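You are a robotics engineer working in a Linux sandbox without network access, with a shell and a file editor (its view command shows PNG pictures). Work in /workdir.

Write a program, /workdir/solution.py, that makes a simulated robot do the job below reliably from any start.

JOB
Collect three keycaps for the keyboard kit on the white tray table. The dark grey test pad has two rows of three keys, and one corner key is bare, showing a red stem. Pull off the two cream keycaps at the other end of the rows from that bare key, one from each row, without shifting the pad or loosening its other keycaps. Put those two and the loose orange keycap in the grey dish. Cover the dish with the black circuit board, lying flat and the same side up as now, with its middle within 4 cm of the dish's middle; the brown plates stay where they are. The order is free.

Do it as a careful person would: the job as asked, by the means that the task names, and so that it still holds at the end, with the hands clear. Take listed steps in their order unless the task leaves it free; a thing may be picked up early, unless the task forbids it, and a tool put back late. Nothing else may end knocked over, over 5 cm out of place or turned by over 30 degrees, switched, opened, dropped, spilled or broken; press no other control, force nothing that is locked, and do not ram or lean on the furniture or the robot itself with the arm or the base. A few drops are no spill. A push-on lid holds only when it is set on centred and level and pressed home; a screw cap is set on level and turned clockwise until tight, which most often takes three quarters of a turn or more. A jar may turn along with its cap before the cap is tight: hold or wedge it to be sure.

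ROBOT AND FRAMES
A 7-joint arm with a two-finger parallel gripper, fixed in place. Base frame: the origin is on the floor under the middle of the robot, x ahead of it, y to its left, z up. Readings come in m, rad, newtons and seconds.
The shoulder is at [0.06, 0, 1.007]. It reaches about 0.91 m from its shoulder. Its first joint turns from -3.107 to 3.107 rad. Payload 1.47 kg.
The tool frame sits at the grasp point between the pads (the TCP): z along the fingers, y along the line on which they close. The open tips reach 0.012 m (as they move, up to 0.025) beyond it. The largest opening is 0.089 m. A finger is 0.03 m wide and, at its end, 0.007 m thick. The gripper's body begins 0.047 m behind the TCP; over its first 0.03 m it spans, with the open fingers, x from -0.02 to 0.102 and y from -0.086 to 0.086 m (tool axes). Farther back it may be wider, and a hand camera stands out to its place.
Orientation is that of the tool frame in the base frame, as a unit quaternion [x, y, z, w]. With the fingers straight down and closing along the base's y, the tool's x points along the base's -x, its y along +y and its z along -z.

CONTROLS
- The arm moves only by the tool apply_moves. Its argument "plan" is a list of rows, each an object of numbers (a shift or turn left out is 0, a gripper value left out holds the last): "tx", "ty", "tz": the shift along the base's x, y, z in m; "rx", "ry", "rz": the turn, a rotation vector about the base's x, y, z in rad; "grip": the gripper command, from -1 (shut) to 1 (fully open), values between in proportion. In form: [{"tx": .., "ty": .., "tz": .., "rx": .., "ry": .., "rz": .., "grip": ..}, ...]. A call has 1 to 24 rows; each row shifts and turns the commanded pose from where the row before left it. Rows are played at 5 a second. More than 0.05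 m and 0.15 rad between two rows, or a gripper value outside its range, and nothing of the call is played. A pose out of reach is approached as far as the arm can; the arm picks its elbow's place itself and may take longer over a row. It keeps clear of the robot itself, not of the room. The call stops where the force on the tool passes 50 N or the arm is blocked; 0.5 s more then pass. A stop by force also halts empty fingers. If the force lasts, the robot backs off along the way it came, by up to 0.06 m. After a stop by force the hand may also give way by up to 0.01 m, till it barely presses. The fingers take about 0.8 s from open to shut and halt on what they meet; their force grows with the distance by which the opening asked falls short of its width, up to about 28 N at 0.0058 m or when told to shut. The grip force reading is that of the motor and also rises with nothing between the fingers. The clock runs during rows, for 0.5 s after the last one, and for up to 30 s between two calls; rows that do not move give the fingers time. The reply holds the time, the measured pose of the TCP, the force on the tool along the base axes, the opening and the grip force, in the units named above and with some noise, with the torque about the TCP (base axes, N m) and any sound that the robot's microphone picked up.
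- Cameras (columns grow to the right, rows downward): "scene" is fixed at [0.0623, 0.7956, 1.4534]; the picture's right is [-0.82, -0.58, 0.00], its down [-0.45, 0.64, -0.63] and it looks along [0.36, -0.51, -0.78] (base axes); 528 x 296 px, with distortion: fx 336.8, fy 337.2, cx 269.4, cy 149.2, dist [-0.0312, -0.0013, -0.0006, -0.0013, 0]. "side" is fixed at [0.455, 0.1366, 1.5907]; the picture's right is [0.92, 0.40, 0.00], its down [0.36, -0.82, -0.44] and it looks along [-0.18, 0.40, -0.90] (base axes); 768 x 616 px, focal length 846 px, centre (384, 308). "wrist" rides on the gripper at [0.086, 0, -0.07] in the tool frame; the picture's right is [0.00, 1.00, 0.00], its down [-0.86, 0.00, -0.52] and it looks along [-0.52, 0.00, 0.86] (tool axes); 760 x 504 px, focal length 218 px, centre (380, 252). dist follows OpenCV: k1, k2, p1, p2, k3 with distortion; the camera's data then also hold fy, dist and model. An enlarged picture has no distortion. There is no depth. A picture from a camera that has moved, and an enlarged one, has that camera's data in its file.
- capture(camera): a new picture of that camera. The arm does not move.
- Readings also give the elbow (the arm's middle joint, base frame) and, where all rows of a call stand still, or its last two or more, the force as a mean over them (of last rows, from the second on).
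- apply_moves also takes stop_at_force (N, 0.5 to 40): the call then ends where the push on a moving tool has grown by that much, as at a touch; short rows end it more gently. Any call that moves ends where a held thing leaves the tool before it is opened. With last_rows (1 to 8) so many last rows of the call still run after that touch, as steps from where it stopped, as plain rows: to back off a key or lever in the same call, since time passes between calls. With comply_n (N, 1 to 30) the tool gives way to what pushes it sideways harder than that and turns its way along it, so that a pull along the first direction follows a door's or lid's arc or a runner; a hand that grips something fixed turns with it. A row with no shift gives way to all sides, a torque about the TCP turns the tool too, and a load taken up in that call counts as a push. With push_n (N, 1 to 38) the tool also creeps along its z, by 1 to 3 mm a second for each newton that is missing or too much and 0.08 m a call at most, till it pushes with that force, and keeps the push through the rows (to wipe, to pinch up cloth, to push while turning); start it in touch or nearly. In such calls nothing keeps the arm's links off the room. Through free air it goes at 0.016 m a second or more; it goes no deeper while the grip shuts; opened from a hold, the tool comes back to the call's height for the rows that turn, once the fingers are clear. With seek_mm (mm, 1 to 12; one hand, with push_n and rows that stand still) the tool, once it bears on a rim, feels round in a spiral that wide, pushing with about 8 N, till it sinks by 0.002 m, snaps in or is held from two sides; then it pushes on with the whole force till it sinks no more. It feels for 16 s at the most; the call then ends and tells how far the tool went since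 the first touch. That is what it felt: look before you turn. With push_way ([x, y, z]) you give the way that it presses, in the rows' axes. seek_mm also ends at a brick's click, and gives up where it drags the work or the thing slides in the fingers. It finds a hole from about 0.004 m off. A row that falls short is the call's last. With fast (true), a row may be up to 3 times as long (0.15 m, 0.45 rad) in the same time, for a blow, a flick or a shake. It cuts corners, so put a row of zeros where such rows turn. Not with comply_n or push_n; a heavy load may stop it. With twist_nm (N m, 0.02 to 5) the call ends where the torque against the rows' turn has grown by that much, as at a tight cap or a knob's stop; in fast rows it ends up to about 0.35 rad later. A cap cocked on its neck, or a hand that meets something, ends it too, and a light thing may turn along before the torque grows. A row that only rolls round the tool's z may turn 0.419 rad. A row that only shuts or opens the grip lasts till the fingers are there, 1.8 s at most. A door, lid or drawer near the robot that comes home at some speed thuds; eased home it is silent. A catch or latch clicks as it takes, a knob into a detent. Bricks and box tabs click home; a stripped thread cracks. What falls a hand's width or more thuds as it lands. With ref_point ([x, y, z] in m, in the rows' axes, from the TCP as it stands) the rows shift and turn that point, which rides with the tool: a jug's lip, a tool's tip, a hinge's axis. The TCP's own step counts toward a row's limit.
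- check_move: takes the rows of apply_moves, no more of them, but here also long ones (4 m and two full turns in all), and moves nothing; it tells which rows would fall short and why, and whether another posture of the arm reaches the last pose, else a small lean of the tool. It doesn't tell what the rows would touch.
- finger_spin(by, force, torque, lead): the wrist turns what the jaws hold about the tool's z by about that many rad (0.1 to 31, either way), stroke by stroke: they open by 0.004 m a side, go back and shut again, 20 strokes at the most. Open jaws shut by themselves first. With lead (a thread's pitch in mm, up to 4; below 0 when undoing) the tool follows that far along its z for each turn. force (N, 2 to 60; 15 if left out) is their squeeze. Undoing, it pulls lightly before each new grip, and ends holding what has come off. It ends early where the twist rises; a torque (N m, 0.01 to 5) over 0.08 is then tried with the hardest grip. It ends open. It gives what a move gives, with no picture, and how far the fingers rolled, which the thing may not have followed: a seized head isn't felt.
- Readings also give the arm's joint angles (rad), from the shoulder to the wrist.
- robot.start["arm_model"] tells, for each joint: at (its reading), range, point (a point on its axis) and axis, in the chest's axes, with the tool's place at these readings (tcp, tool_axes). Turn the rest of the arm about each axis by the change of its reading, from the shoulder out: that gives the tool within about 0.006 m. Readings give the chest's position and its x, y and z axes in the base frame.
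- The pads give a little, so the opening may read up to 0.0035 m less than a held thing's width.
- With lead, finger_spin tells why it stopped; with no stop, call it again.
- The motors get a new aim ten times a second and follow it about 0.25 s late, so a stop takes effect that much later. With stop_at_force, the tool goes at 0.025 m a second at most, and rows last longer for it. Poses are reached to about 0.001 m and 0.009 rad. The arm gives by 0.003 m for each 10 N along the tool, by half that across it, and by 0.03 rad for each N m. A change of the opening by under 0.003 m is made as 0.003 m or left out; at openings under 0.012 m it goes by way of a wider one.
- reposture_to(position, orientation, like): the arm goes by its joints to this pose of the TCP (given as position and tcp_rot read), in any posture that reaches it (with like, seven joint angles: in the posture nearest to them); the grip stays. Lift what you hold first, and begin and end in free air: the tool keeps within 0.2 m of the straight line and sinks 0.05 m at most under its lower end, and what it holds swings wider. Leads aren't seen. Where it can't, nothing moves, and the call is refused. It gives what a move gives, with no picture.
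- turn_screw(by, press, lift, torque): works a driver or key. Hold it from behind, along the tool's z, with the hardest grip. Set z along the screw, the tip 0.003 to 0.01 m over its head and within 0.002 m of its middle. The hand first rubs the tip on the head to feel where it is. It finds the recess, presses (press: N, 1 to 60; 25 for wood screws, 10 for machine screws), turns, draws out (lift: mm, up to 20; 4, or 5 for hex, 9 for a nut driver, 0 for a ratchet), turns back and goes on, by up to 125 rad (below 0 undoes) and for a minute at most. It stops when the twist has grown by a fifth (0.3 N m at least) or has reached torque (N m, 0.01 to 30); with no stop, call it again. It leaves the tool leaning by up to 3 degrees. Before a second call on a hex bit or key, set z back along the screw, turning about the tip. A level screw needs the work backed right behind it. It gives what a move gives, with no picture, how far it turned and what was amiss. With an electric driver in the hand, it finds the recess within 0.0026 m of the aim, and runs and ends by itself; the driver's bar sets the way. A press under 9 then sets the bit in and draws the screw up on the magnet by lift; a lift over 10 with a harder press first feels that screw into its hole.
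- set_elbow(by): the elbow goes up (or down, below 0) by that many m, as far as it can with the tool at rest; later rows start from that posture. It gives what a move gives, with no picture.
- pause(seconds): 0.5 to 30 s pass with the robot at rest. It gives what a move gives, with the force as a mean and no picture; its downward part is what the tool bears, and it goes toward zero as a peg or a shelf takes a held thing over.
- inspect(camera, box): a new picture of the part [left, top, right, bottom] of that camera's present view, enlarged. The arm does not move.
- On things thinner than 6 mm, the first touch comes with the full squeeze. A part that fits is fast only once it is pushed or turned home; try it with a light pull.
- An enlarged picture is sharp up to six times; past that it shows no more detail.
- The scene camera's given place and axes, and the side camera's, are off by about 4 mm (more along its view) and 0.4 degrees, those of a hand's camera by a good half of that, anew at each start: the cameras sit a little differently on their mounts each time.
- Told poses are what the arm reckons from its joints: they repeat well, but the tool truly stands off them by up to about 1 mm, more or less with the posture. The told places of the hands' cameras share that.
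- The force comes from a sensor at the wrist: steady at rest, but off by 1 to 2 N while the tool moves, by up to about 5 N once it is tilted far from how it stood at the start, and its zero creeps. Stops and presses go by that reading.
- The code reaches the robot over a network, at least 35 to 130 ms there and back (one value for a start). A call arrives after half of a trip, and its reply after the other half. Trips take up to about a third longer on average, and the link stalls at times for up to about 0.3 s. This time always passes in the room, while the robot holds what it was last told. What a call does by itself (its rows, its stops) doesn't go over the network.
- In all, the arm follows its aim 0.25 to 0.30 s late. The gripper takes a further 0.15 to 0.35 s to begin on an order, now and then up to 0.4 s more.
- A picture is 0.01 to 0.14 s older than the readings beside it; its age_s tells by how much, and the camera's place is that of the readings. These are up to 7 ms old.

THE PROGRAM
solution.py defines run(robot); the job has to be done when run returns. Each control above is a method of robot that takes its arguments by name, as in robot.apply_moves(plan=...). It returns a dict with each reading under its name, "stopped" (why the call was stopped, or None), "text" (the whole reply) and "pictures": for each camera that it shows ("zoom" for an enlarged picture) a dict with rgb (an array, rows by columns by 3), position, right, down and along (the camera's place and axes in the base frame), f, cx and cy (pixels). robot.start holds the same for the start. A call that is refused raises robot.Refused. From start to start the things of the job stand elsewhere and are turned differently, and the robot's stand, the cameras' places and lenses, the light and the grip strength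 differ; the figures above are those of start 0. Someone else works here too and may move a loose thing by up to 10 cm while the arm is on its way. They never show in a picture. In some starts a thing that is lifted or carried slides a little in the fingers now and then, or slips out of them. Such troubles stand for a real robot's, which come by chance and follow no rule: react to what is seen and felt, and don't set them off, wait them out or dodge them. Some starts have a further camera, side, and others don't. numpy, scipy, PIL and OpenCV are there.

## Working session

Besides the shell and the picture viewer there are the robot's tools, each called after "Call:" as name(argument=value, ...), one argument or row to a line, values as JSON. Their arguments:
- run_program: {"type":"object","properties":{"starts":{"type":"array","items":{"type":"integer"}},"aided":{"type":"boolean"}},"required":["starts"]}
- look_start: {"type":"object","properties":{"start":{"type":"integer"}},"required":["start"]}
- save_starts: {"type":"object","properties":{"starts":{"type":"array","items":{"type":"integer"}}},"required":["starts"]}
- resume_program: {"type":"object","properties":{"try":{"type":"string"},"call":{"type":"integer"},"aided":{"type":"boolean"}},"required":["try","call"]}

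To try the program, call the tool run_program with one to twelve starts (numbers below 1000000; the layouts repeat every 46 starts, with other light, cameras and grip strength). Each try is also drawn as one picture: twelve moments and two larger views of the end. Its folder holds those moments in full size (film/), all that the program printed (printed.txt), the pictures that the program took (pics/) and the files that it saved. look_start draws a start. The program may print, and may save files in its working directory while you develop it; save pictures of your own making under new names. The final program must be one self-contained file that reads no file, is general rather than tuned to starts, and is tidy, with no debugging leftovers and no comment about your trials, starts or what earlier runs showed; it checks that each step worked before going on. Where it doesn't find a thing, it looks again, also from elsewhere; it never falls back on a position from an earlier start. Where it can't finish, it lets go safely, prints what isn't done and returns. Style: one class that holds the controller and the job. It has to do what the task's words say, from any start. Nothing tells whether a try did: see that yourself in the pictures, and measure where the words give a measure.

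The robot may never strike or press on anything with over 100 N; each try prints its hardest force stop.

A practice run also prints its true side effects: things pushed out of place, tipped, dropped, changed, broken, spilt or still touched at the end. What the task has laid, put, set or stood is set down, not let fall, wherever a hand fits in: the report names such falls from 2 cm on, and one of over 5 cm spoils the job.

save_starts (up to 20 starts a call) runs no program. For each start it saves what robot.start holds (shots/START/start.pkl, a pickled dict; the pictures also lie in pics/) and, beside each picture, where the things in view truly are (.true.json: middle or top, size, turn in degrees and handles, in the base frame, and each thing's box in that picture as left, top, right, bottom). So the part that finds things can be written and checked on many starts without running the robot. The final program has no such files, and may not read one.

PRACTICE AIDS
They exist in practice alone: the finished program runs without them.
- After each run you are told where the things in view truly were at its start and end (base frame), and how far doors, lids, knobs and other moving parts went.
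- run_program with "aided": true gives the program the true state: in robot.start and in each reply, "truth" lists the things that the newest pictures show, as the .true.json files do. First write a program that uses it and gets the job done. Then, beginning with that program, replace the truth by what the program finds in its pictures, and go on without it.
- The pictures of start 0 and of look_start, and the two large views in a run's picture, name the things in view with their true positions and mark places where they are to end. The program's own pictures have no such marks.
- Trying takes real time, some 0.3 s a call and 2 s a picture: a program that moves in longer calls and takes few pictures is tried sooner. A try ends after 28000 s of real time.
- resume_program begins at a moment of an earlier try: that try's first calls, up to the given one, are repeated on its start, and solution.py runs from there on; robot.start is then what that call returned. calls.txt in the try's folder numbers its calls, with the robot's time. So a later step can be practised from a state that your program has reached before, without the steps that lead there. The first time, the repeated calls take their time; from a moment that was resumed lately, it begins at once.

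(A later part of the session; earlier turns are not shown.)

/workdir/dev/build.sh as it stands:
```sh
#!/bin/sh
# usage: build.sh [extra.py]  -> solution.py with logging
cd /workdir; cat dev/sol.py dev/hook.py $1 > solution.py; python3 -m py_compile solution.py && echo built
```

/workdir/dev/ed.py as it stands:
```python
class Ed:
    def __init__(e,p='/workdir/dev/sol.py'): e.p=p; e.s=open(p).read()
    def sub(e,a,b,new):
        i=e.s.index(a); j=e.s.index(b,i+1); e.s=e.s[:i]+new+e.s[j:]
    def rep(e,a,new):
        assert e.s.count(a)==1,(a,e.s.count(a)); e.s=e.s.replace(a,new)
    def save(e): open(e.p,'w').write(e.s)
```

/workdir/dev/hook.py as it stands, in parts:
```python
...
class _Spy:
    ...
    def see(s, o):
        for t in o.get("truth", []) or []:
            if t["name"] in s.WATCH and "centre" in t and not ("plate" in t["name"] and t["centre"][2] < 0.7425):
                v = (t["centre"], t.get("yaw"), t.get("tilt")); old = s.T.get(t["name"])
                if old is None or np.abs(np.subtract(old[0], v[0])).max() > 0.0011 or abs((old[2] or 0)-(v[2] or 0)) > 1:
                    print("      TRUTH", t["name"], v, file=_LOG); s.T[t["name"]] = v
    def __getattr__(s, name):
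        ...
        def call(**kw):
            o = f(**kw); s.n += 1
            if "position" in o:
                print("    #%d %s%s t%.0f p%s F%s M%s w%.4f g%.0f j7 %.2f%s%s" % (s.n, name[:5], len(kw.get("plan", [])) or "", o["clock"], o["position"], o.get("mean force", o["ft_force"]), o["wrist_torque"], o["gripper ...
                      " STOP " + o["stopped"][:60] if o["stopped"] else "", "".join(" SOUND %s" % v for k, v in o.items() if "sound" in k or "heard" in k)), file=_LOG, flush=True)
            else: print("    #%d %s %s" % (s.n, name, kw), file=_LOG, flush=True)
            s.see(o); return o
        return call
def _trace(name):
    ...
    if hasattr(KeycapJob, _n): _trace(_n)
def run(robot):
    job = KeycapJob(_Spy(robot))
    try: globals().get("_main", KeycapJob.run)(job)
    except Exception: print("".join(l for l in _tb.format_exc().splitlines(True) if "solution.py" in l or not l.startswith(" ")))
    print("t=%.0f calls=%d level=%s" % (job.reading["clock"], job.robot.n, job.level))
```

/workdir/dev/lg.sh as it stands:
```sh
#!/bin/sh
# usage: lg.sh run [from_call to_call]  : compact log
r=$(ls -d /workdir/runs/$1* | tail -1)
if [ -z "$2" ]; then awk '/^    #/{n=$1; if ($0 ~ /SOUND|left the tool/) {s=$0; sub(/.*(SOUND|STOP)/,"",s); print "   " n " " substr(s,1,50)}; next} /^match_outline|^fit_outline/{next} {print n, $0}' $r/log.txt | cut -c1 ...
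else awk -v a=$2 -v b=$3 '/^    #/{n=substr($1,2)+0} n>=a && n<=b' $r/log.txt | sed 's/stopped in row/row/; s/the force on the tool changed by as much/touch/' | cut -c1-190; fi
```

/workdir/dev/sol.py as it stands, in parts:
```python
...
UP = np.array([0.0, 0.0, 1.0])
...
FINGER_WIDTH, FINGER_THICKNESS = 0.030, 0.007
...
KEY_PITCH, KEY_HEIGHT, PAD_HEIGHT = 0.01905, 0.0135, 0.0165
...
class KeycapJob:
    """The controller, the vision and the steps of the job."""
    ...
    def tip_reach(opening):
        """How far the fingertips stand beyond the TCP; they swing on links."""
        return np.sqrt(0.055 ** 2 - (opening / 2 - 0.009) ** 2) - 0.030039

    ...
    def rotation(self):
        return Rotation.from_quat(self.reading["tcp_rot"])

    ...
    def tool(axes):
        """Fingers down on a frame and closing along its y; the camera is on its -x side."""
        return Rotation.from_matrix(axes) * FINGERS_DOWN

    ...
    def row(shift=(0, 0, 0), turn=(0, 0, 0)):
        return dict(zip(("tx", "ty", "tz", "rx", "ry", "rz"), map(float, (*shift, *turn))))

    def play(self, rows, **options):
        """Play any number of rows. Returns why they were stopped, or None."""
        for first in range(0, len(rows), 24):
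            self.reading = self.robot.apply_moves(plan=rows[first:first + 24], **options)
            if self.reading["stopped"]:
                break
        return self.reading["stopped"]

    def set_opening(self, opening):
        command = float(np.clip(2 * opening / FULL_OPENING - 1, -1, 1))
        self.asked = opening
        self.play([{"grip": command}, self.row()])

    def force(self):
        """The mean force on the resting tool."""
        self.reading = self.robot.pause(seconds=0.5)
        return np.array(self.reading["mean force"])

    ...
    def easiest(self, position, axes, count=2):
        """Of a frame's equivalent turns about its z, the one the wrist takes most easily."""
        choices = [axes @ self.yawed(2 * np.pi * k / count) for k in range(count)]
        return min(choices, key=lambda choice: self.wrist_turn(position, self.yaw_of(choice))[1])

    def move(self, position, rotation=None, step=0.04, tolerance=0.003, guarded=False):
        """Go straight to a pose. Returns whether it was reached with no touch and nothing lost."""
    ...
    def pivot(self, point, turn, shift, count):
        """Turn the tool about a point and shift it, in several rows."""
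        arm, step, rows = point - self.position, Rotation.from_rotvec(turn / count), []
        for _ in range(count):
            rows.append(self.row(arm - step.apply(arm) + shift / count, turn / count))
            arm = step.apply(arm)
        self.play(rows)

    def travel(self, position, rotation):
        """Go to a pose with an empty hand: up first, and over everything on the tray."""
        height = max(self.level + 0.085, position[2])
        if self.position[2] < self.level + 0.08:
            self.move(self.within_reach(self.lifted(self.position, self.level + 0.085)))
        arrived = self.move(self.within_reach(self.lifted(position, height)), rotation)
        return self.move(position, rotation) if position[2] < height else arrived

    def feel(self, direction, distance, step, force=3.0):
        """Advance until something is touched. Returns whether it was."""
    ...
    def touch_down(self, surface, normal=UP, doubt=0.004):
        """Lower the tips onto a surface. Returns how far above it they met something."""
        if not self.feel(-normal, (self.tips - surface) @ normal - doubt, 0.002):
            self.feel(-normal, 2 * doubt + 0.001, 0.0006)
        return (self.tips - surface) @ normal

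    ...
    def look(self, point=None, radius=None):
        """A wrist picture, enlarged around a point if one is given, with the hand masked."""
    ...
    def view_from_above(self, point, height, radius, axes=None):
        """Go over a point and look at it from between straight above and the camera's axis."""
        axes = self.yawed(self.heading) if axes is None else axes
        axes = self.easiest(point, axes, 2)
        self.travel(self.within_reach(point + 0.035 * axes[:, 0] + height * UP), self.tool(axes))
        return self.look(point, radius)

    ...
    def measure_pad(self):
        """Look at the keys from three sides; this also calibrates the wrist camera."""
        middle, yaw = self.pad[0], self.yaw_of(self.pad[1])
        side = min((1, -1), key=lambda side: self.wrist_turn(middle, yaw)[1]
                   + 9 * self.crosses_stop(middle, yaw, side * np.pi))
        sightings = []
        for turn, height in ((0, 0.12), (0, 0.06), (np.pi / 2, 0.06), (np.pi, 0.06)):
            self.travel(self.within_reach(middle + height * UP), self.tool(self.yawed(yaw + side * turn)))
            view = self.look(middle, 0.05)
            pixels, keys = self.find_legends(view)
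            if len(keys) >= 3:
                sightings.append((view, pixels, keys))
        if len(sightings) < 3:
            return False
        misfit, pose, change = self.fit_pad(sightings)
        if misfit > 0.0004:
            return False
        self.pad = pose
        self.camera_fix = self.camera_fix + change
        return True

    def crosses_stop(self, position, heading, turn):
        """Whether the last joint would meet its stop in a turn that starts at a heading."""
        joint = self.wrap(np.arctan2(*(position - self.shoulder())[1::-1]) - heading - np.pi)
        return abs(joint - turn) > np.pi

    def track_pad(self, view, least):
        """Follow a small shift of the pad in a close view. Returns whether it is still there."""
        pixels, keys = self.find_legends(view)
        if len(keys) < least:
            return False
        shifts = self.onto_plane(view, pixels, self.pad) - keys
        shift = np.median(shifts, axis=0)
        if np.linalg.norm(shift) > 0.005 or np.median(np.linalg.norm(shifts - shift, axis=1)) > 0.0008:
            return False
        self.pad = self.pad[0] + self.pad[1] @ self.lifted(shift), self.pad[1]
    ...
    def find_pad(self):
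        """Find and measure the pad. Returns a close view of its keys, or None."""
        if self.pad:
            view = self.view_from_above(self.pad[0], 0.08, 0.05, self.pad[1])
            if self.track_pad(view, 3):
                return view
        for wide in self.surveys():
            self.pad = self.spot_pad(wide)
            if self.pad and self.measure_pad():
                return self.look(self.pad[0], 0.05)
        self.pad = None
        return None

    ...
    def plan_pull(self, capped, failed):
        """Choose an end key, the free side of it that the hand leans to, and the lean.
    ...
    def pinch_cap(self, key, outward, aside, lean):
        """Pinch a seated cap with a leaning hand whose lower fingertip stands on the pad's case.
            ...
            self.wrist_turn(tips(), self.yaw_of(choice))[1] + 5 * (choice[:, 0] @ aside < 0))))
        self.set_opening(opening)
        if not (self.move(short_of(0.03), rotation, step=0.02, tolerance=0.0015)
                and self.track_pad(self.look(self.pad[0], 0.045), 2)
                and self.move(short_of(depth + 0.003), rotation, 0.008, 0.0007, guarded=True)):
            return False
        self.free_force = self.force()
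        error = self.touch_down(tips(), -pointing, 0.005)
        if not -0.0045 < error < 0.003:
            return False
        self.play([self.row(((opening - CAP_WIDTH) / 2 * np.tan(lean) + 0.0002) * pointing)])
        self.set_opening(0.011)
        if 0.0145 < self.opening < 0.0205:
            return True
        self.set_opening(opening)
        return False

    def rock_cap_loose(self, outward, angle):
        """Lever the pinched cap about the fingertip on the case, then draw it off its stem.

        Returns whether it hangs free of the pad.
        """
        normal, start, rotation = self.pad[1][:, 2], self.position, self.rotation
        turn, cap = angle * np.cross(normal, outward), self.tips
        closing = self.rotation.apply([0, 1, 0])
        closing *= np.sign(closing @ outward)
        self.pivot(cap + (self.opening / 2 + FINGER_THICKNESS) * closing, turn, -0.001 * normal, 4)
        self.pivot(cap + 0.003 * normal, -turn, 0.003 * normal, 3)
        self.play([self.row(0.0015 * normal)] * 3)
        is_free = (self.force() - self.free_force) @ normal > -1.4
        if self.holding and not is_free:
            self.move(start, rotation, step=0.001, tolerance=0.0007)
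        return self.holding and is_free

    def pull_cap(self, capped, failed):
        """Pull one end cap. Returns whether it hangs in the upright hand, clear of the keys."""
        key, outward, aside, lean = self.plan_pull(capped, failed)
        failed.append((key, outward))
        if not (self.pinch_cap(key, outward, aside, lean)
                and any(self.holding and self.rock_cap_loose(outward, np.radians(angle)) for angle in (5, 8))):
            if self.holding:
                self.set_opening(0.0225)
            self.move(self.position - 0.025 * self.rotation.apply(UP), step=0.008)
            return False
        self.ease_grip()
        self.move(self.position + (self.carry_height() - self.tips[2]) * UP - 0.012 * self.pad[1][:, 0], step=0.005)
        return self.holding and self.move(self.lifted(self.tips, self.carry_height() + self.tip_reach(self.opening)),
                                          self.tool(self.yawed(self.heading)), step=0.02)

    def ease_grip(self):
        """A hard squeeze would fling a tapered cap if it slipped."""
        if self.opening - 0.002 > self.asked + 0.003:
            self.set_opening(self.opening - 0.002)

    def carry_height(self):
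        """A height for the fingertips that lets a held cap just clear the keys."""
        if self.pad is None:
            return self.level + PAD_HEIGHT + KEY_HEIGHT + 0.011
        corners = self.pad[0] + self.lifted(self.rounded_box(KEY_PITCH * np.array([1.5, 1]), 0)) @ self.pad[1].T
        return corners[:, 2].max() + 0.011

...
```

Call:
run_program(
  starts=[5,10,12],
  aided=true,
)

```text
start 5: the program ran to its end; ended at 121 s after 85 calls; force stops 0; side effects: none; picture: runs/041_start5/film.png
truly, at the start (base frame, m): keycap four middle [0.451, 0.415, 0.765], turned 0.0 degrees; test dish top [0.355, 0.5, 0.744], turned -90.0 degrees; keycap one middle [0.451, 0.434, 0.765], turned 0.0 degrees; orange keycap middle [0.372, 0.37, 0.744], turned 70.0 degrees; black circuit board middle [0.237, 0.518, 0.747], turned -90.0 degrees; grey test dish middle [0.355, 0.5, 0.749], turned -90.0 degrees; six-key test pad middle [0.47, 0.45, 0.751], turned 0.0 degrees; kitchen scale middle [-0.03, 0.38, 0.749], turned -90.0 degrees; kitchen scale tare button middle [-0.116, 0.325, 0.759], slid to -0.0 (shut 0.0, open 0.002); brown stepped plate middle [0.236, 0.516, 0.744], turned -90.0 degrees; brown stepped plate middle [0.236, 0.516, 0.741], turned -90.0 degrees; black probe middle [-0.043, 0.576, 0.745], turned 0.0 degrees; red probe middle [-0.043, 0.621, 0.745], turned -1.0 degrees; audio jack middle [0.193, 0.657, 0.743], turned -97.0 degrees; reset switch middle [0.185, 0.665, 0.743], turned -114.0 degrees; narrow red and cream diode strip middle [0.234, 0.655, 0.742], turned -177.0 degrees
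truly, at the end (base frame, m): keycap four middle [0.331, 0.5, 0.748], turned 1.0 degrees; test dish top [0.355, 0.5, 0.744], turned -90.0 degrees; keycap one middle [0.413, 0.503, 0.748], turned 73.0 degrees; orange keycap middle [0.372, 0.37, 0.744], turned 70.0 degrees; black circuit board middle [0.237, 0.518, 0.747], turned -90.0 degrees; grey test dish middle [0.355, 0.5, 0.749], turned -90.0 degrees; six-key test pad middle [0.472, 0.45, 0.751], turned 0.0 degrees; test key four middle [0.453, 0.415, 0.762], slid to -0.0 (shut 0.0, open 0.004); keycap five middle [0.472, 0.415, 0.765], turned 0.0 degrees; test key one middle [0.453, 0.434, 0.762], slid to -0.0 (shut 0.0, open 0.004); test key six middle [0.491, 0.415, 0.762], slid to -0.0 (shut 0.0, open 0.004); keycap two middle [0.472, 0.434, 0.765], turned 0.0 degrees; keycap three middle [0.491, 0.434, 0.765], turned 0.0 degrees; six-key test pad cord middle [0.481, 0.536, 0.766]; flat pin box middle [0.606, 0.418, 0.703], turned -110.0 degrees; white eraser middle [0.6, 0.481, 0.706], turned -90.0 degrees
truly, parts that move: kitchen scale tare button slides from 0 (shut) to 2 (open) mm: -0 at the start, -0 to -0 on the way, -0 at the end; test key six slides from 0 (shut) to 4 (open) mm: -0 at the start, -0 to -0 on the way, -0 at the end; test key one slides from 0 (shut) to 4 (open) mm: -0 at the start, -0 to -0 on the way, -0 at the end; test key four slides from 0 (shut) to 4 (open) mm: -0 at the start, -0 to -0 on the way, -0 at the end
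keycap one mode 5 tilt 1.0 ([0.413, 0.503, 0.748], 73.0, 104)
keycap four mode 1 tilt 1.0 ([0.331, 0.5, 0.748], 1.0, 180)
t=121 calls=85 level=0.7416380375150582

start 10: the program ran to its end; ended at 147 s after 105 calls; force stops 0; side effects: none; picture: runs/041_start10/film.png
truly, at the start (base frame, m): keycap four middle [0.514, 0.432, 0.765], turned 100.0 degrees; test dish top [0.355, 0.5, 0.744], turned -90.0 degrees; keycap one middle [0.495, 0.429, 0.765], turned 100.0 degrees; orange keycap middle [0.368, 0.415, 0.744], turned 83.0 degrees; black circuit board middle [0.237, 0.518, 0.747], turned -90.0 degrees; grey test dish middle [0.355, 0.5, 0.749], turned -90.0 degrees; six-key test pad middle [0.476, 0.445, 0.751], turned 100.0 degrees; brown stepped plate middle [0.236, 0.516, 0.744], turned -90.0 degrees; brown stepped plate middle [0.236, 0.516, 0.741], turned -90.0 degrees; six-key test pad cord middle [0.437, 0.499, 0.762]; keycap two middle [0.492, 0.448, 0.765], turned 100.0 degrees; keycap three middle [0.489, 0.466, 0.765], turned 100.0 degrees; kitchen scale middle [-0.03, 0.38, 0.749], turned -90.0 degrees; keycap five middle [0.511, 0.451, 0.765], turned 100.0 degrees; narrow red and cream diode strip middle [0.234, 0.655, 0.742], turned -177.0 degrees; audio jack middle [0.193, 0.657, 0.743], turned -97.0 degrees
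truly, at the end (base frame, m): keycap four middle [0.389, 0.462, 0.748], turned -91.0 degrees; test dish top [0.355, 0.5, 0.744], turned -90.0 degrees; keycap one middle [0.34, 0.539, 0.748], turned 86.0 degrees; orange keycap middle [0.368, 0.415, 0.744], turned 83.0 degrees; black circuit board middle [0.237, 0.518, 0.747], turned -90.0 degrees; grey test dish middle [0.355, 0.5, 0.749], turned -90.0 degrees; six-key test pad middle [0.478, 0.449, 0.751], turned 98.0 degrees; test key one middle [0.496, 0.432, 0.762], slid to -0.0 (shut 0.0, open 0.004); keycap two middle [0.493, 0.451, 0.765], turned 98.0 degrees; test key four middle [0.515, 0.435, 0.762], slid to -0.0 (shut 0.0, open 0.004); keycap three middle [0.491, 0.47, 0.765], turned 98.0 degrees; six-key test pad cord middle [0.438, 0.504, 0.764]; keycap five middle [0.512, 0.454, 0.765], turned 98.0 degrees; test key six middle [0.51, 0.473, 0.762], slid to -0.0 (shut 0.0, open 0.004); brown stepped plate middle [0.236, 0.516, 0.744], turned -90.0 degrees; brown stepped plate middle [0.236, 0.516, 0.741], turned -90.0 degrees
truly, parts that move: test key six slides from 0 (shut) to 4 (open) mm: -0 at the start, -0 to -0 on the way, -0 at the end; test key one slides from 0 (shut) to 4 (open) mm: -0 at the start, -0 to -0 on the way, -0 at the end; test key four slides from 0 (shut) to 4 (open) mm: -0 at the start, -0 to -0 on the way, -0 at the end
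keycap one mode 5 tilt 0.6 ([0.34, 0.539, 0.748], 86.0, 180)
pull failed keycap four
keycap four mode 1 tilt 1.0 ([0.389, 0.462, 0.748], -91.0, 180)
t=147 calls=105 level=0.7424648652731477

start 12: the program ran to its end; ended at 141 s after 111 calls; force stops 0; side effects: none; picture: runs/041_start12/film.png
truly, at the start (base frame, m): keycap four middle [0.551, 0.415, 0.765], turned 0.0 degrees; test dish top [0.455, 0.5, 0.744], turned -90.0 degrees; keycap one middle [0.551, 0.434, 0.765], turned 0.0 degrees; orange keycap middle [0.394, 0.396, 0.744], turned -2.0 degrees; black circuit board middle [0.337, 0.518, 0.747], turned -90.0 degrees; grey test dish middle [0.455, 0.5, 0.749], turned -90.0 degrees; six-key test pad middle [0.57, 0.45, 0.751], turned 0.0 degrees; keycap five middle [0.57, 0.415, 0.765], turned 0.0 degrees; keycap two middle [0.57, 0.434, 0.765], turned 0.0 degrees; test key six middle [0.589, 0.415, 0.762], slid to -0.0 (shut 0.0, open 0.004); keycap three middle [0.589, 0.434, 0.765], turned 0.0 degrees; brown stepped plate middle [0.336, 0.516, 0.744], turned -90.0 degrees; brown stepped plate middle [0.336, 0.516, 0.741], turned -90.0 degrees; six-key test pad cord middle [0.58, 0.535, 0.766]; six-key test pad plug middle [0.57, 0.6, 0.761], turned 0.0 degrees; striped scarf middle [0.756, 0.171, 0.776]
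truly, at the end (base frame, m): keycap four middle [0.531, 0.413, 0.76], turned -98.0 degrees; test dish top [0.455, 0.5, 0.744], turned -90.0 degrees; keycap one middle [0.513, 0.452, 0.75], turned 111.0 degrees; orange keycap middle [0.394, 0.396, 0.744], turned -2.0 degrees; black circuit board middle [0.337, 0.518, 0.747], turned -90.0 degrees; grey test dish middle [0.455, 0.5, 0.749], turned -90.0 degrees; six-key test pad middle [0.57, 0.449, 0.751], turned 0.0 degrees; brown stepped plate middle [0.336, 0.516, 0.744], turned -90.0 degrees; brown stepped plate middle [0.336, 0.516, 0.741], turned -90.0 degrees; keycap five middle [0.57, 0.414, 0.765], turned 0.0 degrees; keycap two middle [0.57, 0.433, 0.765], turned 0.0 degrees; kitchen scale middle [0.07, 0.38, 0.749], turned -90.0 degrees; test key six middle [0.589, 0.414, 0.762], slid to -0.0 (shut 0.0, open 0.004); keycap three middle [0.589, 0.433, 0.765], turned 0.0 degrees; narrow red and cream diode strip middle [0.334, 0.655, 0.742], turned -177.0 degrees; audio jack middle [0.293, 0.657, 0.743], turned -97.0 degrees
truly, parts that move: test key six slides from 0 (shut) to 4 (open) mm: -0 at the start, -0 to -0 on the way, -0 at the end; test key four slides from 0 (shut) to 4 (open) mm: -0 at the start, -0 to -0 on the way, -0 at the end; test key one slides from 0 (shut) to 4 (open) mm: -0 at the start, -0 to -0 on the way, -0 at the end
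keycap four mode 0 tilt 0.6 ([0.537, 0.42, 0.765], -49.0, 43)
pull failed keycap one
pull failed keycap one
keycap one mode 5 tilt 0.0 ([0.513, 0.452, 0.75], 111.0, 116)
t=141 calls=111 level=0.7393573018729725
```

```bash
cd /workdir; cat > dev/pulls.sh <<'EOF'
#!/bin/sh
# usage: pulls.sh RUNPREFIX : one line per pull
for r in /workdir/runs/$1*; do echo "== $(basename $r)"; awk '
/^    #/{n=$1; if(on){ if ($0 ~ /SOUND/){s=$0; sub(/.*SOUND /,"",s); gsub(/ /,"",s); line=line " " n ":" s}; if ($0 ~ /left the tool/) line=line " " n ":LEFT"; w=$0; sub(/.* w0/,"w0",w); sub(/ j7.*/,"",w)}; next}
/^plan_pull/{on=1; k=($0 ~ /-0.019, -0.0095/)?"four":"one"; l=$0; sub(/.*\],/,"",l); line=n " " k " lean" substr(l,1,4); tilt=0; next}
on && /^plan_way/{line=line " " $3}
on && /TRUTH six-key/{t=$NF+0; if(t>tilt)tilt=t}
on && /^touch_down/{line=line " err" $3*1000}
on && /^pinch_cap/{line=line " pinch=" $3 "(" w ")"}
on && /^rock_cap/{line=line " rock=" $3 "(" w ")"}
on && /^pull_cap/{print line, "padtilt", tilt, "=>", $3; on=0}' $r/log.txt; done
EOF
sed -i 's/^def run(robot):\n    job/XX/' dev/hook.py; python3 - <<'EOF'
s=open('/workdir/dev/hook.py').read()
s=s.replace('''def run(robot):
''','''_pinch = KeycapJob.pinch_cap
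def _p(self, key, outward, *a):
    print("plan_way ->", "along" if abs(outward @ self.pad[1][:, 0]) > 0.9 else "across", file=_LOG); return _pinch(self, key, outward, *a)
KeycapJob.pinch_cap = _p
def run(robot):
''')
open('/workdir/dev/hook.py','w').write(s)
EOF
sh dev/pulls.sh 041; grep -h plan_pull runs/041*/log.txt | cut -c1-80
```

```text
== 041_start10
#25 one lean0.45 err-3.9 pinch=True(w0.0180 g28) #35:pop rock=True(w0.0180 g28) padtilt 0 => True
#53 four lean0.45 err-3.5 pinch=True(w0.0180 g28) #66:pop rock=False(w0.0100 g0) #67:LEFT padtilt 4 => False
#71 four lean0.26 err-3.1 pinch=True(w0.0176 g25) rock=True(w0.0172 g25) padtilt 0 => True
== 041_start12
#24 four lean0.45 err0.5 pinch=True(w0.0180 g19) #35:pop rock=True(w0.0180 g18) padtilt 0 => True
#53 one lean0.26 err10.8 pinch=False(w0.0223 g0) padtilt 0 => False
#63 one lean0.26 err10.4 pinch=False(w0.0223 g0) padtilt 0 => False
#73 one lean0.45 err0 pinch=True(w0.0180 g28) rock=False(w0.0180 g28) #91:pop rock=True(w0.0152 g15) padtilt 6 => True
== 041_start5
#24 one lean0.45 err-1.5 pinch=True(w0.0181 g23) #34:pop rock=True(w0.0181 g24) padtilt 0 => True
#52 four lean0.45 err-2.2 pinch=True(w0.0181 g23) #62:pop rock=True(w0.0181 g23) padtilt 0 => True
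plan_pull -> ([-0.019, 0.0095],[-0.9844, -0.1759, -0.0019],[0.176, -0.9844, -0.0
plan_pull -> ([-0.019, -0.0095],[0.176, -0.9844, -0.0049],[0.9844, 0.1759, 0.001
plan_pull -> ([-0.019, -0.0095],[0.9844, 0.1759, 0.0019],[0.176, -0.9844, -0.004
plan_pull -> ([-0.019, -0.0095],[-0.9999, -0.008, -0.0072],[0.008, -1.0, -0.0014
plan_pull -> ([-0.019, 0.0095],[-0.008, 1.0, 0.0014],[-0.9999, -0.008, -0.0072],
plan_pull -> ([-0.019, 0.0095],[-0.008, 1.0, 0.0014],[-0.9999, -0.008, -0.0072],
plan_pull -> ([-0.019, 0.0095],[-0.9999, -0.008, -0.0072],[-0.008, 1.0, 0.0014],
plan_pull -> ([-0.019, 0.0095],[-0.0074, 0.9999, 0.0073],[-1.0, -0.0073, -0.0023
plan_pull -> ([-0.019, -0.0095],[-1.0, -0.0073, -0.0023],[0.0074, -0.9999, -0.00
```

```bash
cd /workdir; sh dev/lg.sh 041_start10 61 67 | grep -v "keycap \(tw\|fi\)" | cut -c1-165;  sh dev/lg.sh 041_start12 82 94 | grep -v "keycap \(tw\|fi\|fo\)" | cut -c1-165
```

```text
    #61 apply1 t90 p[0.5245, 0.4237, 0.7859] F[-0.6, -0.3, 2.0] M[0.02, -0.01, -0.02] w0.0220 g0 j7 -2.85
    #62 apply2 t92 p[0.524, 0.4244, 0.7848] F[-0.28, -0.16, 1.0] M[-0.01, 0.04, -0.07] w0.0180 g28 j7 -2.85
pinch_cap -> True
    #63 apply4 t93 p[0.5244, 0.4213, 0.785] F[-2.2, -0.9, 3.6] M[-0.26, 0.01, -0.11] w0.0180 g28 j7 -2.84
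      TRUTH keycap four ([0.514, 0.432, 0.766], 100.0, 4)
    #64 apply3 t94 p[0.5248, 0.4236, 0.7872] F[-1.2, 0.0, -2.7] M[0.02, -0.06, -0.03] w0.0180 g28 j7 -2.76
      TRUTH keycap four ([0.515, 0.433, 0.767], 100.0, 1)
      TRUTH six-key test pad ([0.478, 0.445, 0.753], 99.0, 1)
    #65 apply3 t95 p[0.5246, 0.4239, 0.7923] F[-1.8, -0.2, -0.8] M[-0.22, 0.06, 0.02] w0.0168 g28 j7 -2.75
      TRUTH keycap four ([0.515, 0.433, 0.771], 101.0, 6)
      TRUTH six-key test pad ([0.478, 0.447, 0.757], 100.0, 4)
    #66 pause t96 p[0.5245, 0.4238, 0.7924] F[-0.61, 0.06, -0.78] M[-0.03, -0.04, 0.0] w0.0100 g0 j7 -2.76 SOUND pop
      TRUTH keycap four ([0.514, 0.435, 0.767], 100.0, 0)
      TRUTH six-key test pad ([0.476, 0.448, 0.751], 100.0, 0)
rock_cap_loose -> False
    #67 apply5 t97 p[0.5253, 0.4226, 0.7936] F[-0.4, 0.0, 0.1] M[-0.01, -0.03, -0.01] w0.0140 g0 j7 -2.76 STOP row 1: the held thing left the tool; the commande
    #82 apply2 t106 p[0.5412, 0.441, 0.7849] F[-1.47, 0.04, 1.9] M[0.06, -0.01, 0.01] w0.0180 g28 j7 2.17
pinch_cap -> True
    #83 apply4 t108 p[0.5388, 0.4409, 0.7853] F[-2.0, -0.2, 2.4] M[0.01, 0.21, -0.07] w0.0180 g28 j7 2.21
      TRUTH keycap one ([0.552, 0.433, 0.767], 0.0, 4)
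      TRUTH six-key test pad ([0.571, 0.45, 0.753], 0.0, 2)
    #84 apply3 t109 p[0.5404, 0.4408, 0.7867] F[-0.6, -0.1, -2.8] M[0.05, -0.01, -0.03] w0.0180 g28 j7 2.17
      TRUTH keycap one ([0.552, 0.434, 0.767], 0.0, 1)
    #85 apply3 t110 p[0.5407, 0.4406, 0.7909] F[-0.3, 0.3, -3.7] M[-0.02, 0.04, -0.04] w0.0180 g28 j7 2.16
      TRUTH keycap one ([0.552, 0.433, 0.771], 0.0, 0)
      TRUTH six-key test pad ([0.57, 0.449, 0.756], 0.0, 1)
    #86 pause t111 p[0.5408, 0.4406, 0.7909] F[-0.32, 0.13, -3.76] M[0.01, 0.02, -0.03] w0.0180 g28 j7 2.16
    #87 apply8 t113 p[0.5419, 0.4417, 0.7853] F[-0.4, 0.5, -1.7] M[0.05, -0.06, -0.03] w0.0180 g28 j7 2.16
      TRUTH keycap one ([0.553, 0.434, 0.766], 0.0, 1)
      TRUTH six-key test pad ([0.572, 0.451, 0.751], 0.0, 0)
    #88 apply3 t114 p[0.541, 0.4411, 0.7855] F[0.3, 0.4, 0.2] M[0.04, 0.01, -0.03] w0.0180 g28 j7 2.16
rock_cap_loose -> False
    #89 apply4 t116 p[0.5364, 0.4414, 0.7863] F[-1.5, 0.1, 2.8] M[0.03, 0.18, -0.03] w0.0177 g28 j7 2.25
      TRUTH keycap one ([0.55, 0.434, 0.768], 0.0, 9)
      TRUTH six-key test pad ([0.571, 0.45, 0.756], 0.0, 6)
    #90 apply3 t117 p[0.5388, 0.4405, 0.7883] F[-0.4, -0.5, -1.7] M[0.05, 0.08, -0.03] w0.0167 g28 j7 2.17
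      TRUTH keycap one ([0.55, 0.433, 0.767], 0.0, 5)
      TRUTH six-key test pad ([0.57, 0.449, 0.755], 0.0, 4)
    #91 apply3 t119 p[0.5399, 0.4408, 0.7946] F[-0.3, 0.4, -0.4] M[-0.02, -0.07, -0.06] w0.0152 g15 j7 2.17 SOUND pop
      TRUTH keycap one ([0.551, 0.434, 0.772], 0.0, 14)
      TRUTH six-key test pad ([0.57, 0.449, 0.751], 0.0, 0)
    #92 pause t120 p[0.5398, 0.4405, 0.7941] F[-0.35, 0.2, -0.35] M[0.01, -0.08, -0.05] w0.0152 g15 j7 2.17
rock_cap_loose -> True
    #93 apply4 t122 p[0.5274, 0.441, 0.8029] F[-0.5, 0.3, -0.5] M[0.0, -0.09, -0.05] w0.0152 g15 j7 2.19
      TRUTH keycap one ([0.539, 0.434, 0.78], 0.0, 14)
    #94 apply5 t123 p[0.5385, 0.4407, 0.805] F[-0.5, -0.3, -0.5] M[0.03, -0.08, -0.01] w0.0152 g15 j7 2.04
      TRUTH keycap one ([0.539, 0.433, 0.78], 0.0, 12)
pull_cap -> True
```

```bash
cd /workdir; cat > /tmp/e.py <<'EOF'
import sys; sys.path.insert(0,'/workdir/dev')
from ed import Ed
e=Ed()
e.rep('''        self.pad = pose
        self.camera_fix = self.camera_fix + change
        return True
''','''        self.pad = pose
        self.camera_fix = self.camera_fix + change
        self.feel_pad_height()
        return True

    def feel_pad_height(self):
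        """Touch the pad's case, since no picture tells how high the camera sits on the hand."""
        middle, axes = self.pad
        spot, normal = middle + axes @ (-0.012, 0.034, -KEY_HEIGHT), axes[:, 2]
        self.set_opening(0)
        if self.travel(spot + (0.025 + self.tip_reach(0)) * normal, self.tool(self.easiest(spot, axes))):
            error = self.touch_down(spot, normal, 0.006) + 0.0002
            if abs(error) < 0.006:
                self.pad = middle + error * UP, axes
                self.camera_fix[:3] -= error * self.mount[1][2]
            self.move(self.position + 0.03 * normal)
        self.set_opening(0.06)
''')
e.rep('''            if self.pad and self.measure_pad():
                return self.look(self.pad[0], 0.05)
''','''            if self.pad and self.measure_pad():
                return self.view_from_above(self.pad[0], 0.08, 0.05, self.pad[1])
''')
e.sub('''    def rock_cap_loose(''','''        self.ease_grip()
        self.move(self.position + (self.carry_height()''','''    def rock_cap_loose(self, outward):
        """Bear on the case and lever the pinched cap until it pops, then draw it off its stem.

        Returns whether it hangs free of the pad.
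        """
        normal, cap = self.pad[1][:, 2], self.tips
        axis, closing = np.cross(normal, outward), self.rotation.apply([0, 1, 0])
        heel = cap + (self.opening / 2 + FINGER_THICKNESS) * np.sign(closing @ outward) * closing
        self.play([self.row(-0.0012 * normal)] * 3)
        angle = 0.0
        for step in np.radians([4, 2, 2, 2]):
            self.pivot(heel, step * axis, np.zeros(3), 3)
            angle += step
            if "pop" in self.reading["text"] or not self.holding:
                break
        self.play([self.row(0.003 * normal)])
        self.pivot(cap + 0.003 * normal, -angle * axis, 0.002 * normal, 3)
        for rise in (0.0015, 0.0035):
            self.play([self.row(rise / 2 * normal)] * 2)
            if not self.holding:
                return False
            if (self.force() - self.free_force) @ normal < -1.6:
                self.feel(-normal, (self.tips - cap) @ normal + 0.001, 0.001, force=5.0)
                return False
        return True

    def pull_cap(self, capped, failed):
        """Pull one end cap. Returns whether it hangs in the upright hand, clear of the keys."""
        key, outward, aside, lean = self.plan_pull(capped, failed)
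        failed.append((key, outward))
        if not (self.pinch_cap(key, outward, aside, lean) and self.rock_cap_loose(outward)):
            if self.holding:
                self.set_opening(0.0225)
            self.move(self.position - 0.025 * self.rotation.apply(UP), step=0.008)
            return False
''')
e.rep('if not -0.0045 < error < 0.003:','if not -0.004 < error < 0.003:')
e.save()
s=open('/workdir/dev/hook.py').read()
s=s.replace('''            s.see(o); return o
''','''            if "pop" in o.get("text", "") and not hasattr(s, "_said"): s._said = print("TEXT", [k for k in o], o["text"][-300:], file=_LOG)
            s.see(o); return o
''')
open('/workdir/dev/hook.py','w').write(s)
EOF
python3 /tmp/e.py; sh dev/build.sh dev/x4.py
```

```text
built
```

Call:
run_program(
  starts=[10,14,3],
  aided=true,
)

```text
start 10: the program ran to its end; ended at 174 s after 127 calls; force stops 0; side effects: none; picture: runs/042_start10/film.png
truly, at the start (base frame, m): keycap four middle [0.514, 0.432, 0.765], turned 100.0 degrees; test dish top [0.355, 0.5, 0.744], turned -90.0 degrees; keycap one middle [0.495, 0.429, 0.765], turned 100.0 degrees; orange keycap middle [0.368, 0.415, 0.744], turned 83.0 degrees; black circuit board middle [0.237, 0.518, 0.747], turned -90.0 degrees; grey test dish middle [0.355, 0.5, 0.749], turned -90.0 degrees; six-key test pad middle [0.476, 0.445, 0.751], turned 100.0 degrees; brown stepped plate middle [0.236, 0.516, 0.744], turned -90.0 degrees; brown stepped plate middle [0.236, 0.516, 0.741], turned -90.0 degrees; six-key test pad cord middle [0.437, 0.499, 0.762]; keycap two middle [0.492, 0.448, 0.765], turned 100.0 degrees; keycap three middle [0.489, 0.466, 0.765], turned 100.0 degrees; kitchen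 scale middle [-0.03, 0.38, 0.749], turned -90.0 degrees; keycap five middle [0.511, 0.451, 0.765], turned 100.0 degrees; narrow red and cream diode strip middle [0.234, 0.655, 0.742], turned -177.0 degrees; audio jack middle [0.193, 0.657, 0.743], turned -97.0 degrees
truly, at the end (base frame, m): keycap four middle [0.382, 0.513, 0.752], turned -52.0 degrees; test dish top [0.355, 0.5, 0.744], turned -90.0 degrees; keycap one middle [0.349, 0.51, 0.752], turned 13.0 degrees; orange keycap middle [0.368, 0.415, 0.744], turned 83.0 degrees; black circuit board middle [0.237, 0.518, 0.747], turned -90.0 degrees; grey test dish middle [0.355, 0.5, 0.749], turned -90.0 degrees; six-key test pad middle [0.475, 0.447, 0.751], turned 99.0 degrees; test key one middle [0.494, 0.431, 0.762], slid to -0.0 (shut 0.0, open 0.004); keycap two middle [0.491, 0.449, 0.765], turned 99.0 degrees; test key four middle [0.513, 0.434, 0.762], slid to -0.0 (shut 0.0, open 0.004); keycap three middle [0.488, 0.468, 0.765], turned 99.0 degrees; six-key test pad cord middle [0.436, 0.501, 0.762]; keycap five middle [0.51, 0.452, 0.765], turned 99.0 degrees; test key six middle [0.507, 0.471, 0.762], slid to -0.0 (shut 0.0, open 0.004); brown stepped plate middle [0.236, 0.516, 0.744], turned -90.0 degrees; brown stepped plate middle [0.236, 0.516, 0.741], turned -90.0 degrees
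truly, parts that move: test key six slides from 0 (shut) to 4 (open) mm: -0 at the start, -0 to -0 on the way, -0 at the end; test key one slides from 0 (shut) to 4 (open) mm: -0 at the start, -0 to -0 on the way, -0 at the end; test key four slides from 0 (shut) to 4 (open) mm: -0 at the start, -0 to -0 on the way, -0 at the end
keycap one mode 5 tilt 0.6 ([0.349, 0.51, 0.752], 13.0, 104)
pull failed keycap four
keycap four mode 1 tilt 1.0 ([0.382, 0.513, 0.752], -52.0, 108)
t=174 calls=127 level=0.7404309057574703

start 14: the program ran to its end; ended at 155 s after 112 calls; force stops 0; side effects: none; picture: runs/042_start14/film.png
truly, at the start (base frame, m): keycap four middle [0.451, 0.415, 0.765], turned 0.0 degrees; test dish top [0.372, 0.582, 0.744], turned -88.0 degrees; keycap one middle [0.451, 0.434, 0.765], turned 0.0 degrees; orange keycap middle [0.37, 0.375, 0.744], turned -143.0 degrees; black circuit board middle [0.236, 0.518, 0.747], turned -90.0 degrees; grey test dish middle [0.372, 0.582, 0.749], turned -88.0 degrees; six-key test pad middle [0.47, 0.45, 0.751], turned 0.0 degrees; brown stepped plate middle [0.236, 0.516, 0.744], turned -90.0 degrees; brown stepped plate middle [0.236, 0.516, 0.741], turned -90.0 degrees; keycap two middle [0.47, 0.434, 0.765], turned 0.0 degrees; narrow red and cream diode strip middle [0.234, 0.655, 0.742], turned -177.0 degrees; keycap five middle [0.47, 0.415, 0.765], turned 0.0 degrees; audio jack middle [0.193, 0.657, 0.743], turned -97.0 degrees; six-key test pad cord middle [0.48, 0.535, 0.766]; keycap three middle [0.489, 0.434, 0.765], turned 0.0 degrees; reset switch middle [0.185, 0.665, 0.743], turned -114.0 degrees
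truly, at the end (base frame, m): keycap four middle [0.457, 0.416, 0.767], turned 3.0 degrees; test dish top [0.372, 0.582, 0.744], turned -88.0 degrees; keycap one middle [0.355, 0.461, 0.744], turned 9.0 degrees; orange keycap middle [0.37, 0.375, 0.744], turned -143.0 degrees; black circuit board middle [0.236, 0.518, 0.747], turned -90.0 degrees; grey test dish middle [0.372, 0.582, 0.749], turned -88.0 degrees; six-key test pad middle [0.474, 0.452, 0.751], turned 3.0 degrees; marked grey pouch middle [0.345, 0.706, 0.745], turned -103.0 degrees; labelled clear parts bag middle [0.362, 0.705, 0.743]; wide pink and cream diode strip middle [0.369, 0.699, 0.742], turned -124.0 degrees; curved light strip middle [0.28, 0.7, 0.741], turned -99.0 degrees; rubber feet strip middle [0.321, 0.714, 0.741], turned -99.0 degrees; six-key test pad plug middle [0.47, 0.6, 0.761], turned 0.0 degrees; small hex key middle [0.271, 0.711, 0.742], turned -95.0 degrees; audio jack middle [0.322, 0.733, 0.743], turned -94.0 degrees; narrow red and cream diode strip middle [0.234, 0.655, 0.742], turned -177.0 degrees
truly, parts that move: test key six slides from 0 (shut) to 4 (open) mm: -0 at the start, -0 to -0 on the way, -0 at the end; test key one slides from 0 (shut) to 4 (open) mm: -0 at the start, -0 to -0 on the way, -0 at the end
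keycap one mode 3 tilt 0.0 ([0.355, 0.461, 0.744], 9.0, 180)
pull failed keycap four
Traceback (most recent call last):
  File "solution.py", line 1293, in run
  File "solution.py", line 1332, in _main
  File "solution.py", line 1282, in g
  File "solution.py", line 744, in capped_ends
  File "solution.py", line 740, in red_area
TypeError: 'NoneType' object is not subscriptable

t=155 calls=112 level=0.7406878458751278

start 3: the program ran to its end; ended at 121 s after 88 calls; force stops 0; side effects: keycap was dropped, not set down; picture: runs/042_start3/film.png
truly, at the start (base frame, m): keycap four middle [0.551, 0.465, 0.765], turned 0.0 degrees; test dish top [0.455, 0.55, 0.744], turned -90.0 degrees; keycap one middle [0.551, 0.484, 0.765], turned 0.0 degrees; orange keycap middle [0.493, 0.442, 0.744], turned 58.0 degrees; black circuit board middle [0.337, 0.568, 0.747], turned -90.0 degrees; grey test dish middle [0.455, 0.55, 0.749], turned -90.0 degrees; six-key test pad middle [0.57, 0.5, 0.751], turned 0.0 degrees; kitchen scale middle [0.07, 0.43, 0.749], turned -90.0 degrees; kitchen scale tare button middle [-0.016, 0.375, 0.759], slid to -0.0 (shut 0.0, open 0.002); brown stepped plate middle [0.336, 0.566, 0.744], turned -90.0 degrees; brown stepped plate middle [0.336, 0.566, 0.741], turned -90.0 degrees; black probe middle [0.057, 0.626, 0.745], turned 0.0 degrees; sponge middle [-0.15, 0.375, 0.756]; red probe middle [0.057, 0.671, 0.745], turned -1.0 degrees; audio jack middle [0.293, 0.707, 0.743], turned -97.0 degrees; reset switch middle [0.285, 0.715, 0.743], turned -114.0 degrees
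truly, at the end (base frame, m): keycap four middle [0.509, 0.471, 0.744], turned 175.0 degrees; test dish top [0.455, 0.55, 0.744], turned -90.0 degrees; keycap one middle [0.462, 0.448, 0.744], turned 95.0 degrees; orange keycap middle [0.493, 0.442, 0.744], turned 58.0 degrees; black circuit board middle [0.337, 0.568, 0.747], turned -90.0 degrees; grey test dish middle [0.455, 0.55, 0.749], turned -90.0 degrees; six-key test pad middle [0.57, 0.501, 0.751], turned 0.0 degrees; test key four middle [0.551, 0.466, 0.762], slid to -0.0 (shut 0.0, open 0.004); test key one middle [0.551, 0.485, 0.762], slid to -0.0 (shut 0.0, open 0.004); keycap five middle [0.57, 0.466, 0.765], turned 0.0 degrees; keycap two middle [0.57, 0.485, 0.765], turned 0.0 degrees; brown stepped plate middle [0.336, 0.566, 0.744], turned -90.0 degrees; brown stepped plate middle [0.336, 0.566, 0.741], turned -90.0 degrees; test key six middle [0.589, 0.466, 0.762], slid to -0.0 (shut 0.0, open 0.004); keycap three middle [0.589, 0.485, 0.765], turned 0.0 degrees; six-key test pad cord middle [0.58, 0.586, 0.766]
truly, parts that move: kitchen scale tare button slides from 0 (shut) to 2 (open) mm: -0 at the start, -0 to -0 on the way, -0 at the end; test key six slides from 0 (shut) to 4 (open) mm: -0 at the start, -0 to -0 on the way, -0 at the end; test key four slides from 0 (shut) to 4 (open) mm: -0 at the start, -0 to -0 on the way, -0 at the end; test key one slides from 0 (shut) to 4 (open) mm: -0 at the start, -0 to -0 on the way, -0 at the end
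pull failed keycap four
pull failed keycap one
t=121 calls=88 level=0.7398754815999968
```

```bash
cd /workdir; sh dev/pulls.sh 042; grep -h -A3 "^TEXT" runs/042_start14/log.txt | cut -c1-500; for r in runs/042*; do grep -m1 touch_down $r/log.txt; done
```

```text
== 042_start10
#34 one lean0.45 across err0.1 pinch=True(w0.0180 g27) #46:pop rock=True(w0.0180 g28) padtilt 0 => True
#67 four lean0.45 along err-0.2 pinch=True(w0.0176 g28) #80:pop,click #81:LEFT rock=False(w0.0108 g0) padtilt 2 => False
#87 four lean0.26 across err-0.2 pinch=True(w0.0172 g25) rock=True(w0.0172 g24) padtilt 0 => True
== 042_start14
#33 one lean0.45 across err-1.2 pinch=True(w0.0178 g28) #45:pop rock=True(w0.0178 g28) padtilt 0 => True
#66 four lean0.45 along err-0.7 pinch=True(w0.0175 g28) #80:pop,click #80:LEFT rock=False(w0.0109 g0) padtilt 2 => False
== 042_start3
#33 four lean0.45 along err0 pinch=True(w0.0179 g28) #46:pop rock=True(w0.0179 g28) #55:LEFT padtilt 0 => False
#58 one lean0.45 along err-0.4 pinch=True(w0.0179 g28) #72:pop rock=True(w0.0179 g28) #79:LEFT padtilt 2 => False
TEXT ['stopped', 'text', 'clock', 'position', 'tcp_rot', 'ft_force', 'wrist_torque', 'gripper_width', 'gripper_force', 'joint angles', 'elbow', "joints allow a turn about the tool's z of", 'chest position', 'chest axes', 'heard', 'truth', 'pictures'] gripper_force: 27.5
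joint angles: [1.33, 1.108, -0.679, 1.052, 0.269, 1.52, 0.78]
elbow: [0.1591, 0.264, 1.1013]
joints allow a turn about the tool's z of: [2.443, -4.189]
touch_down -> -0.0032
touch_down -> -0.0015
touch_down -> 0.0013
```

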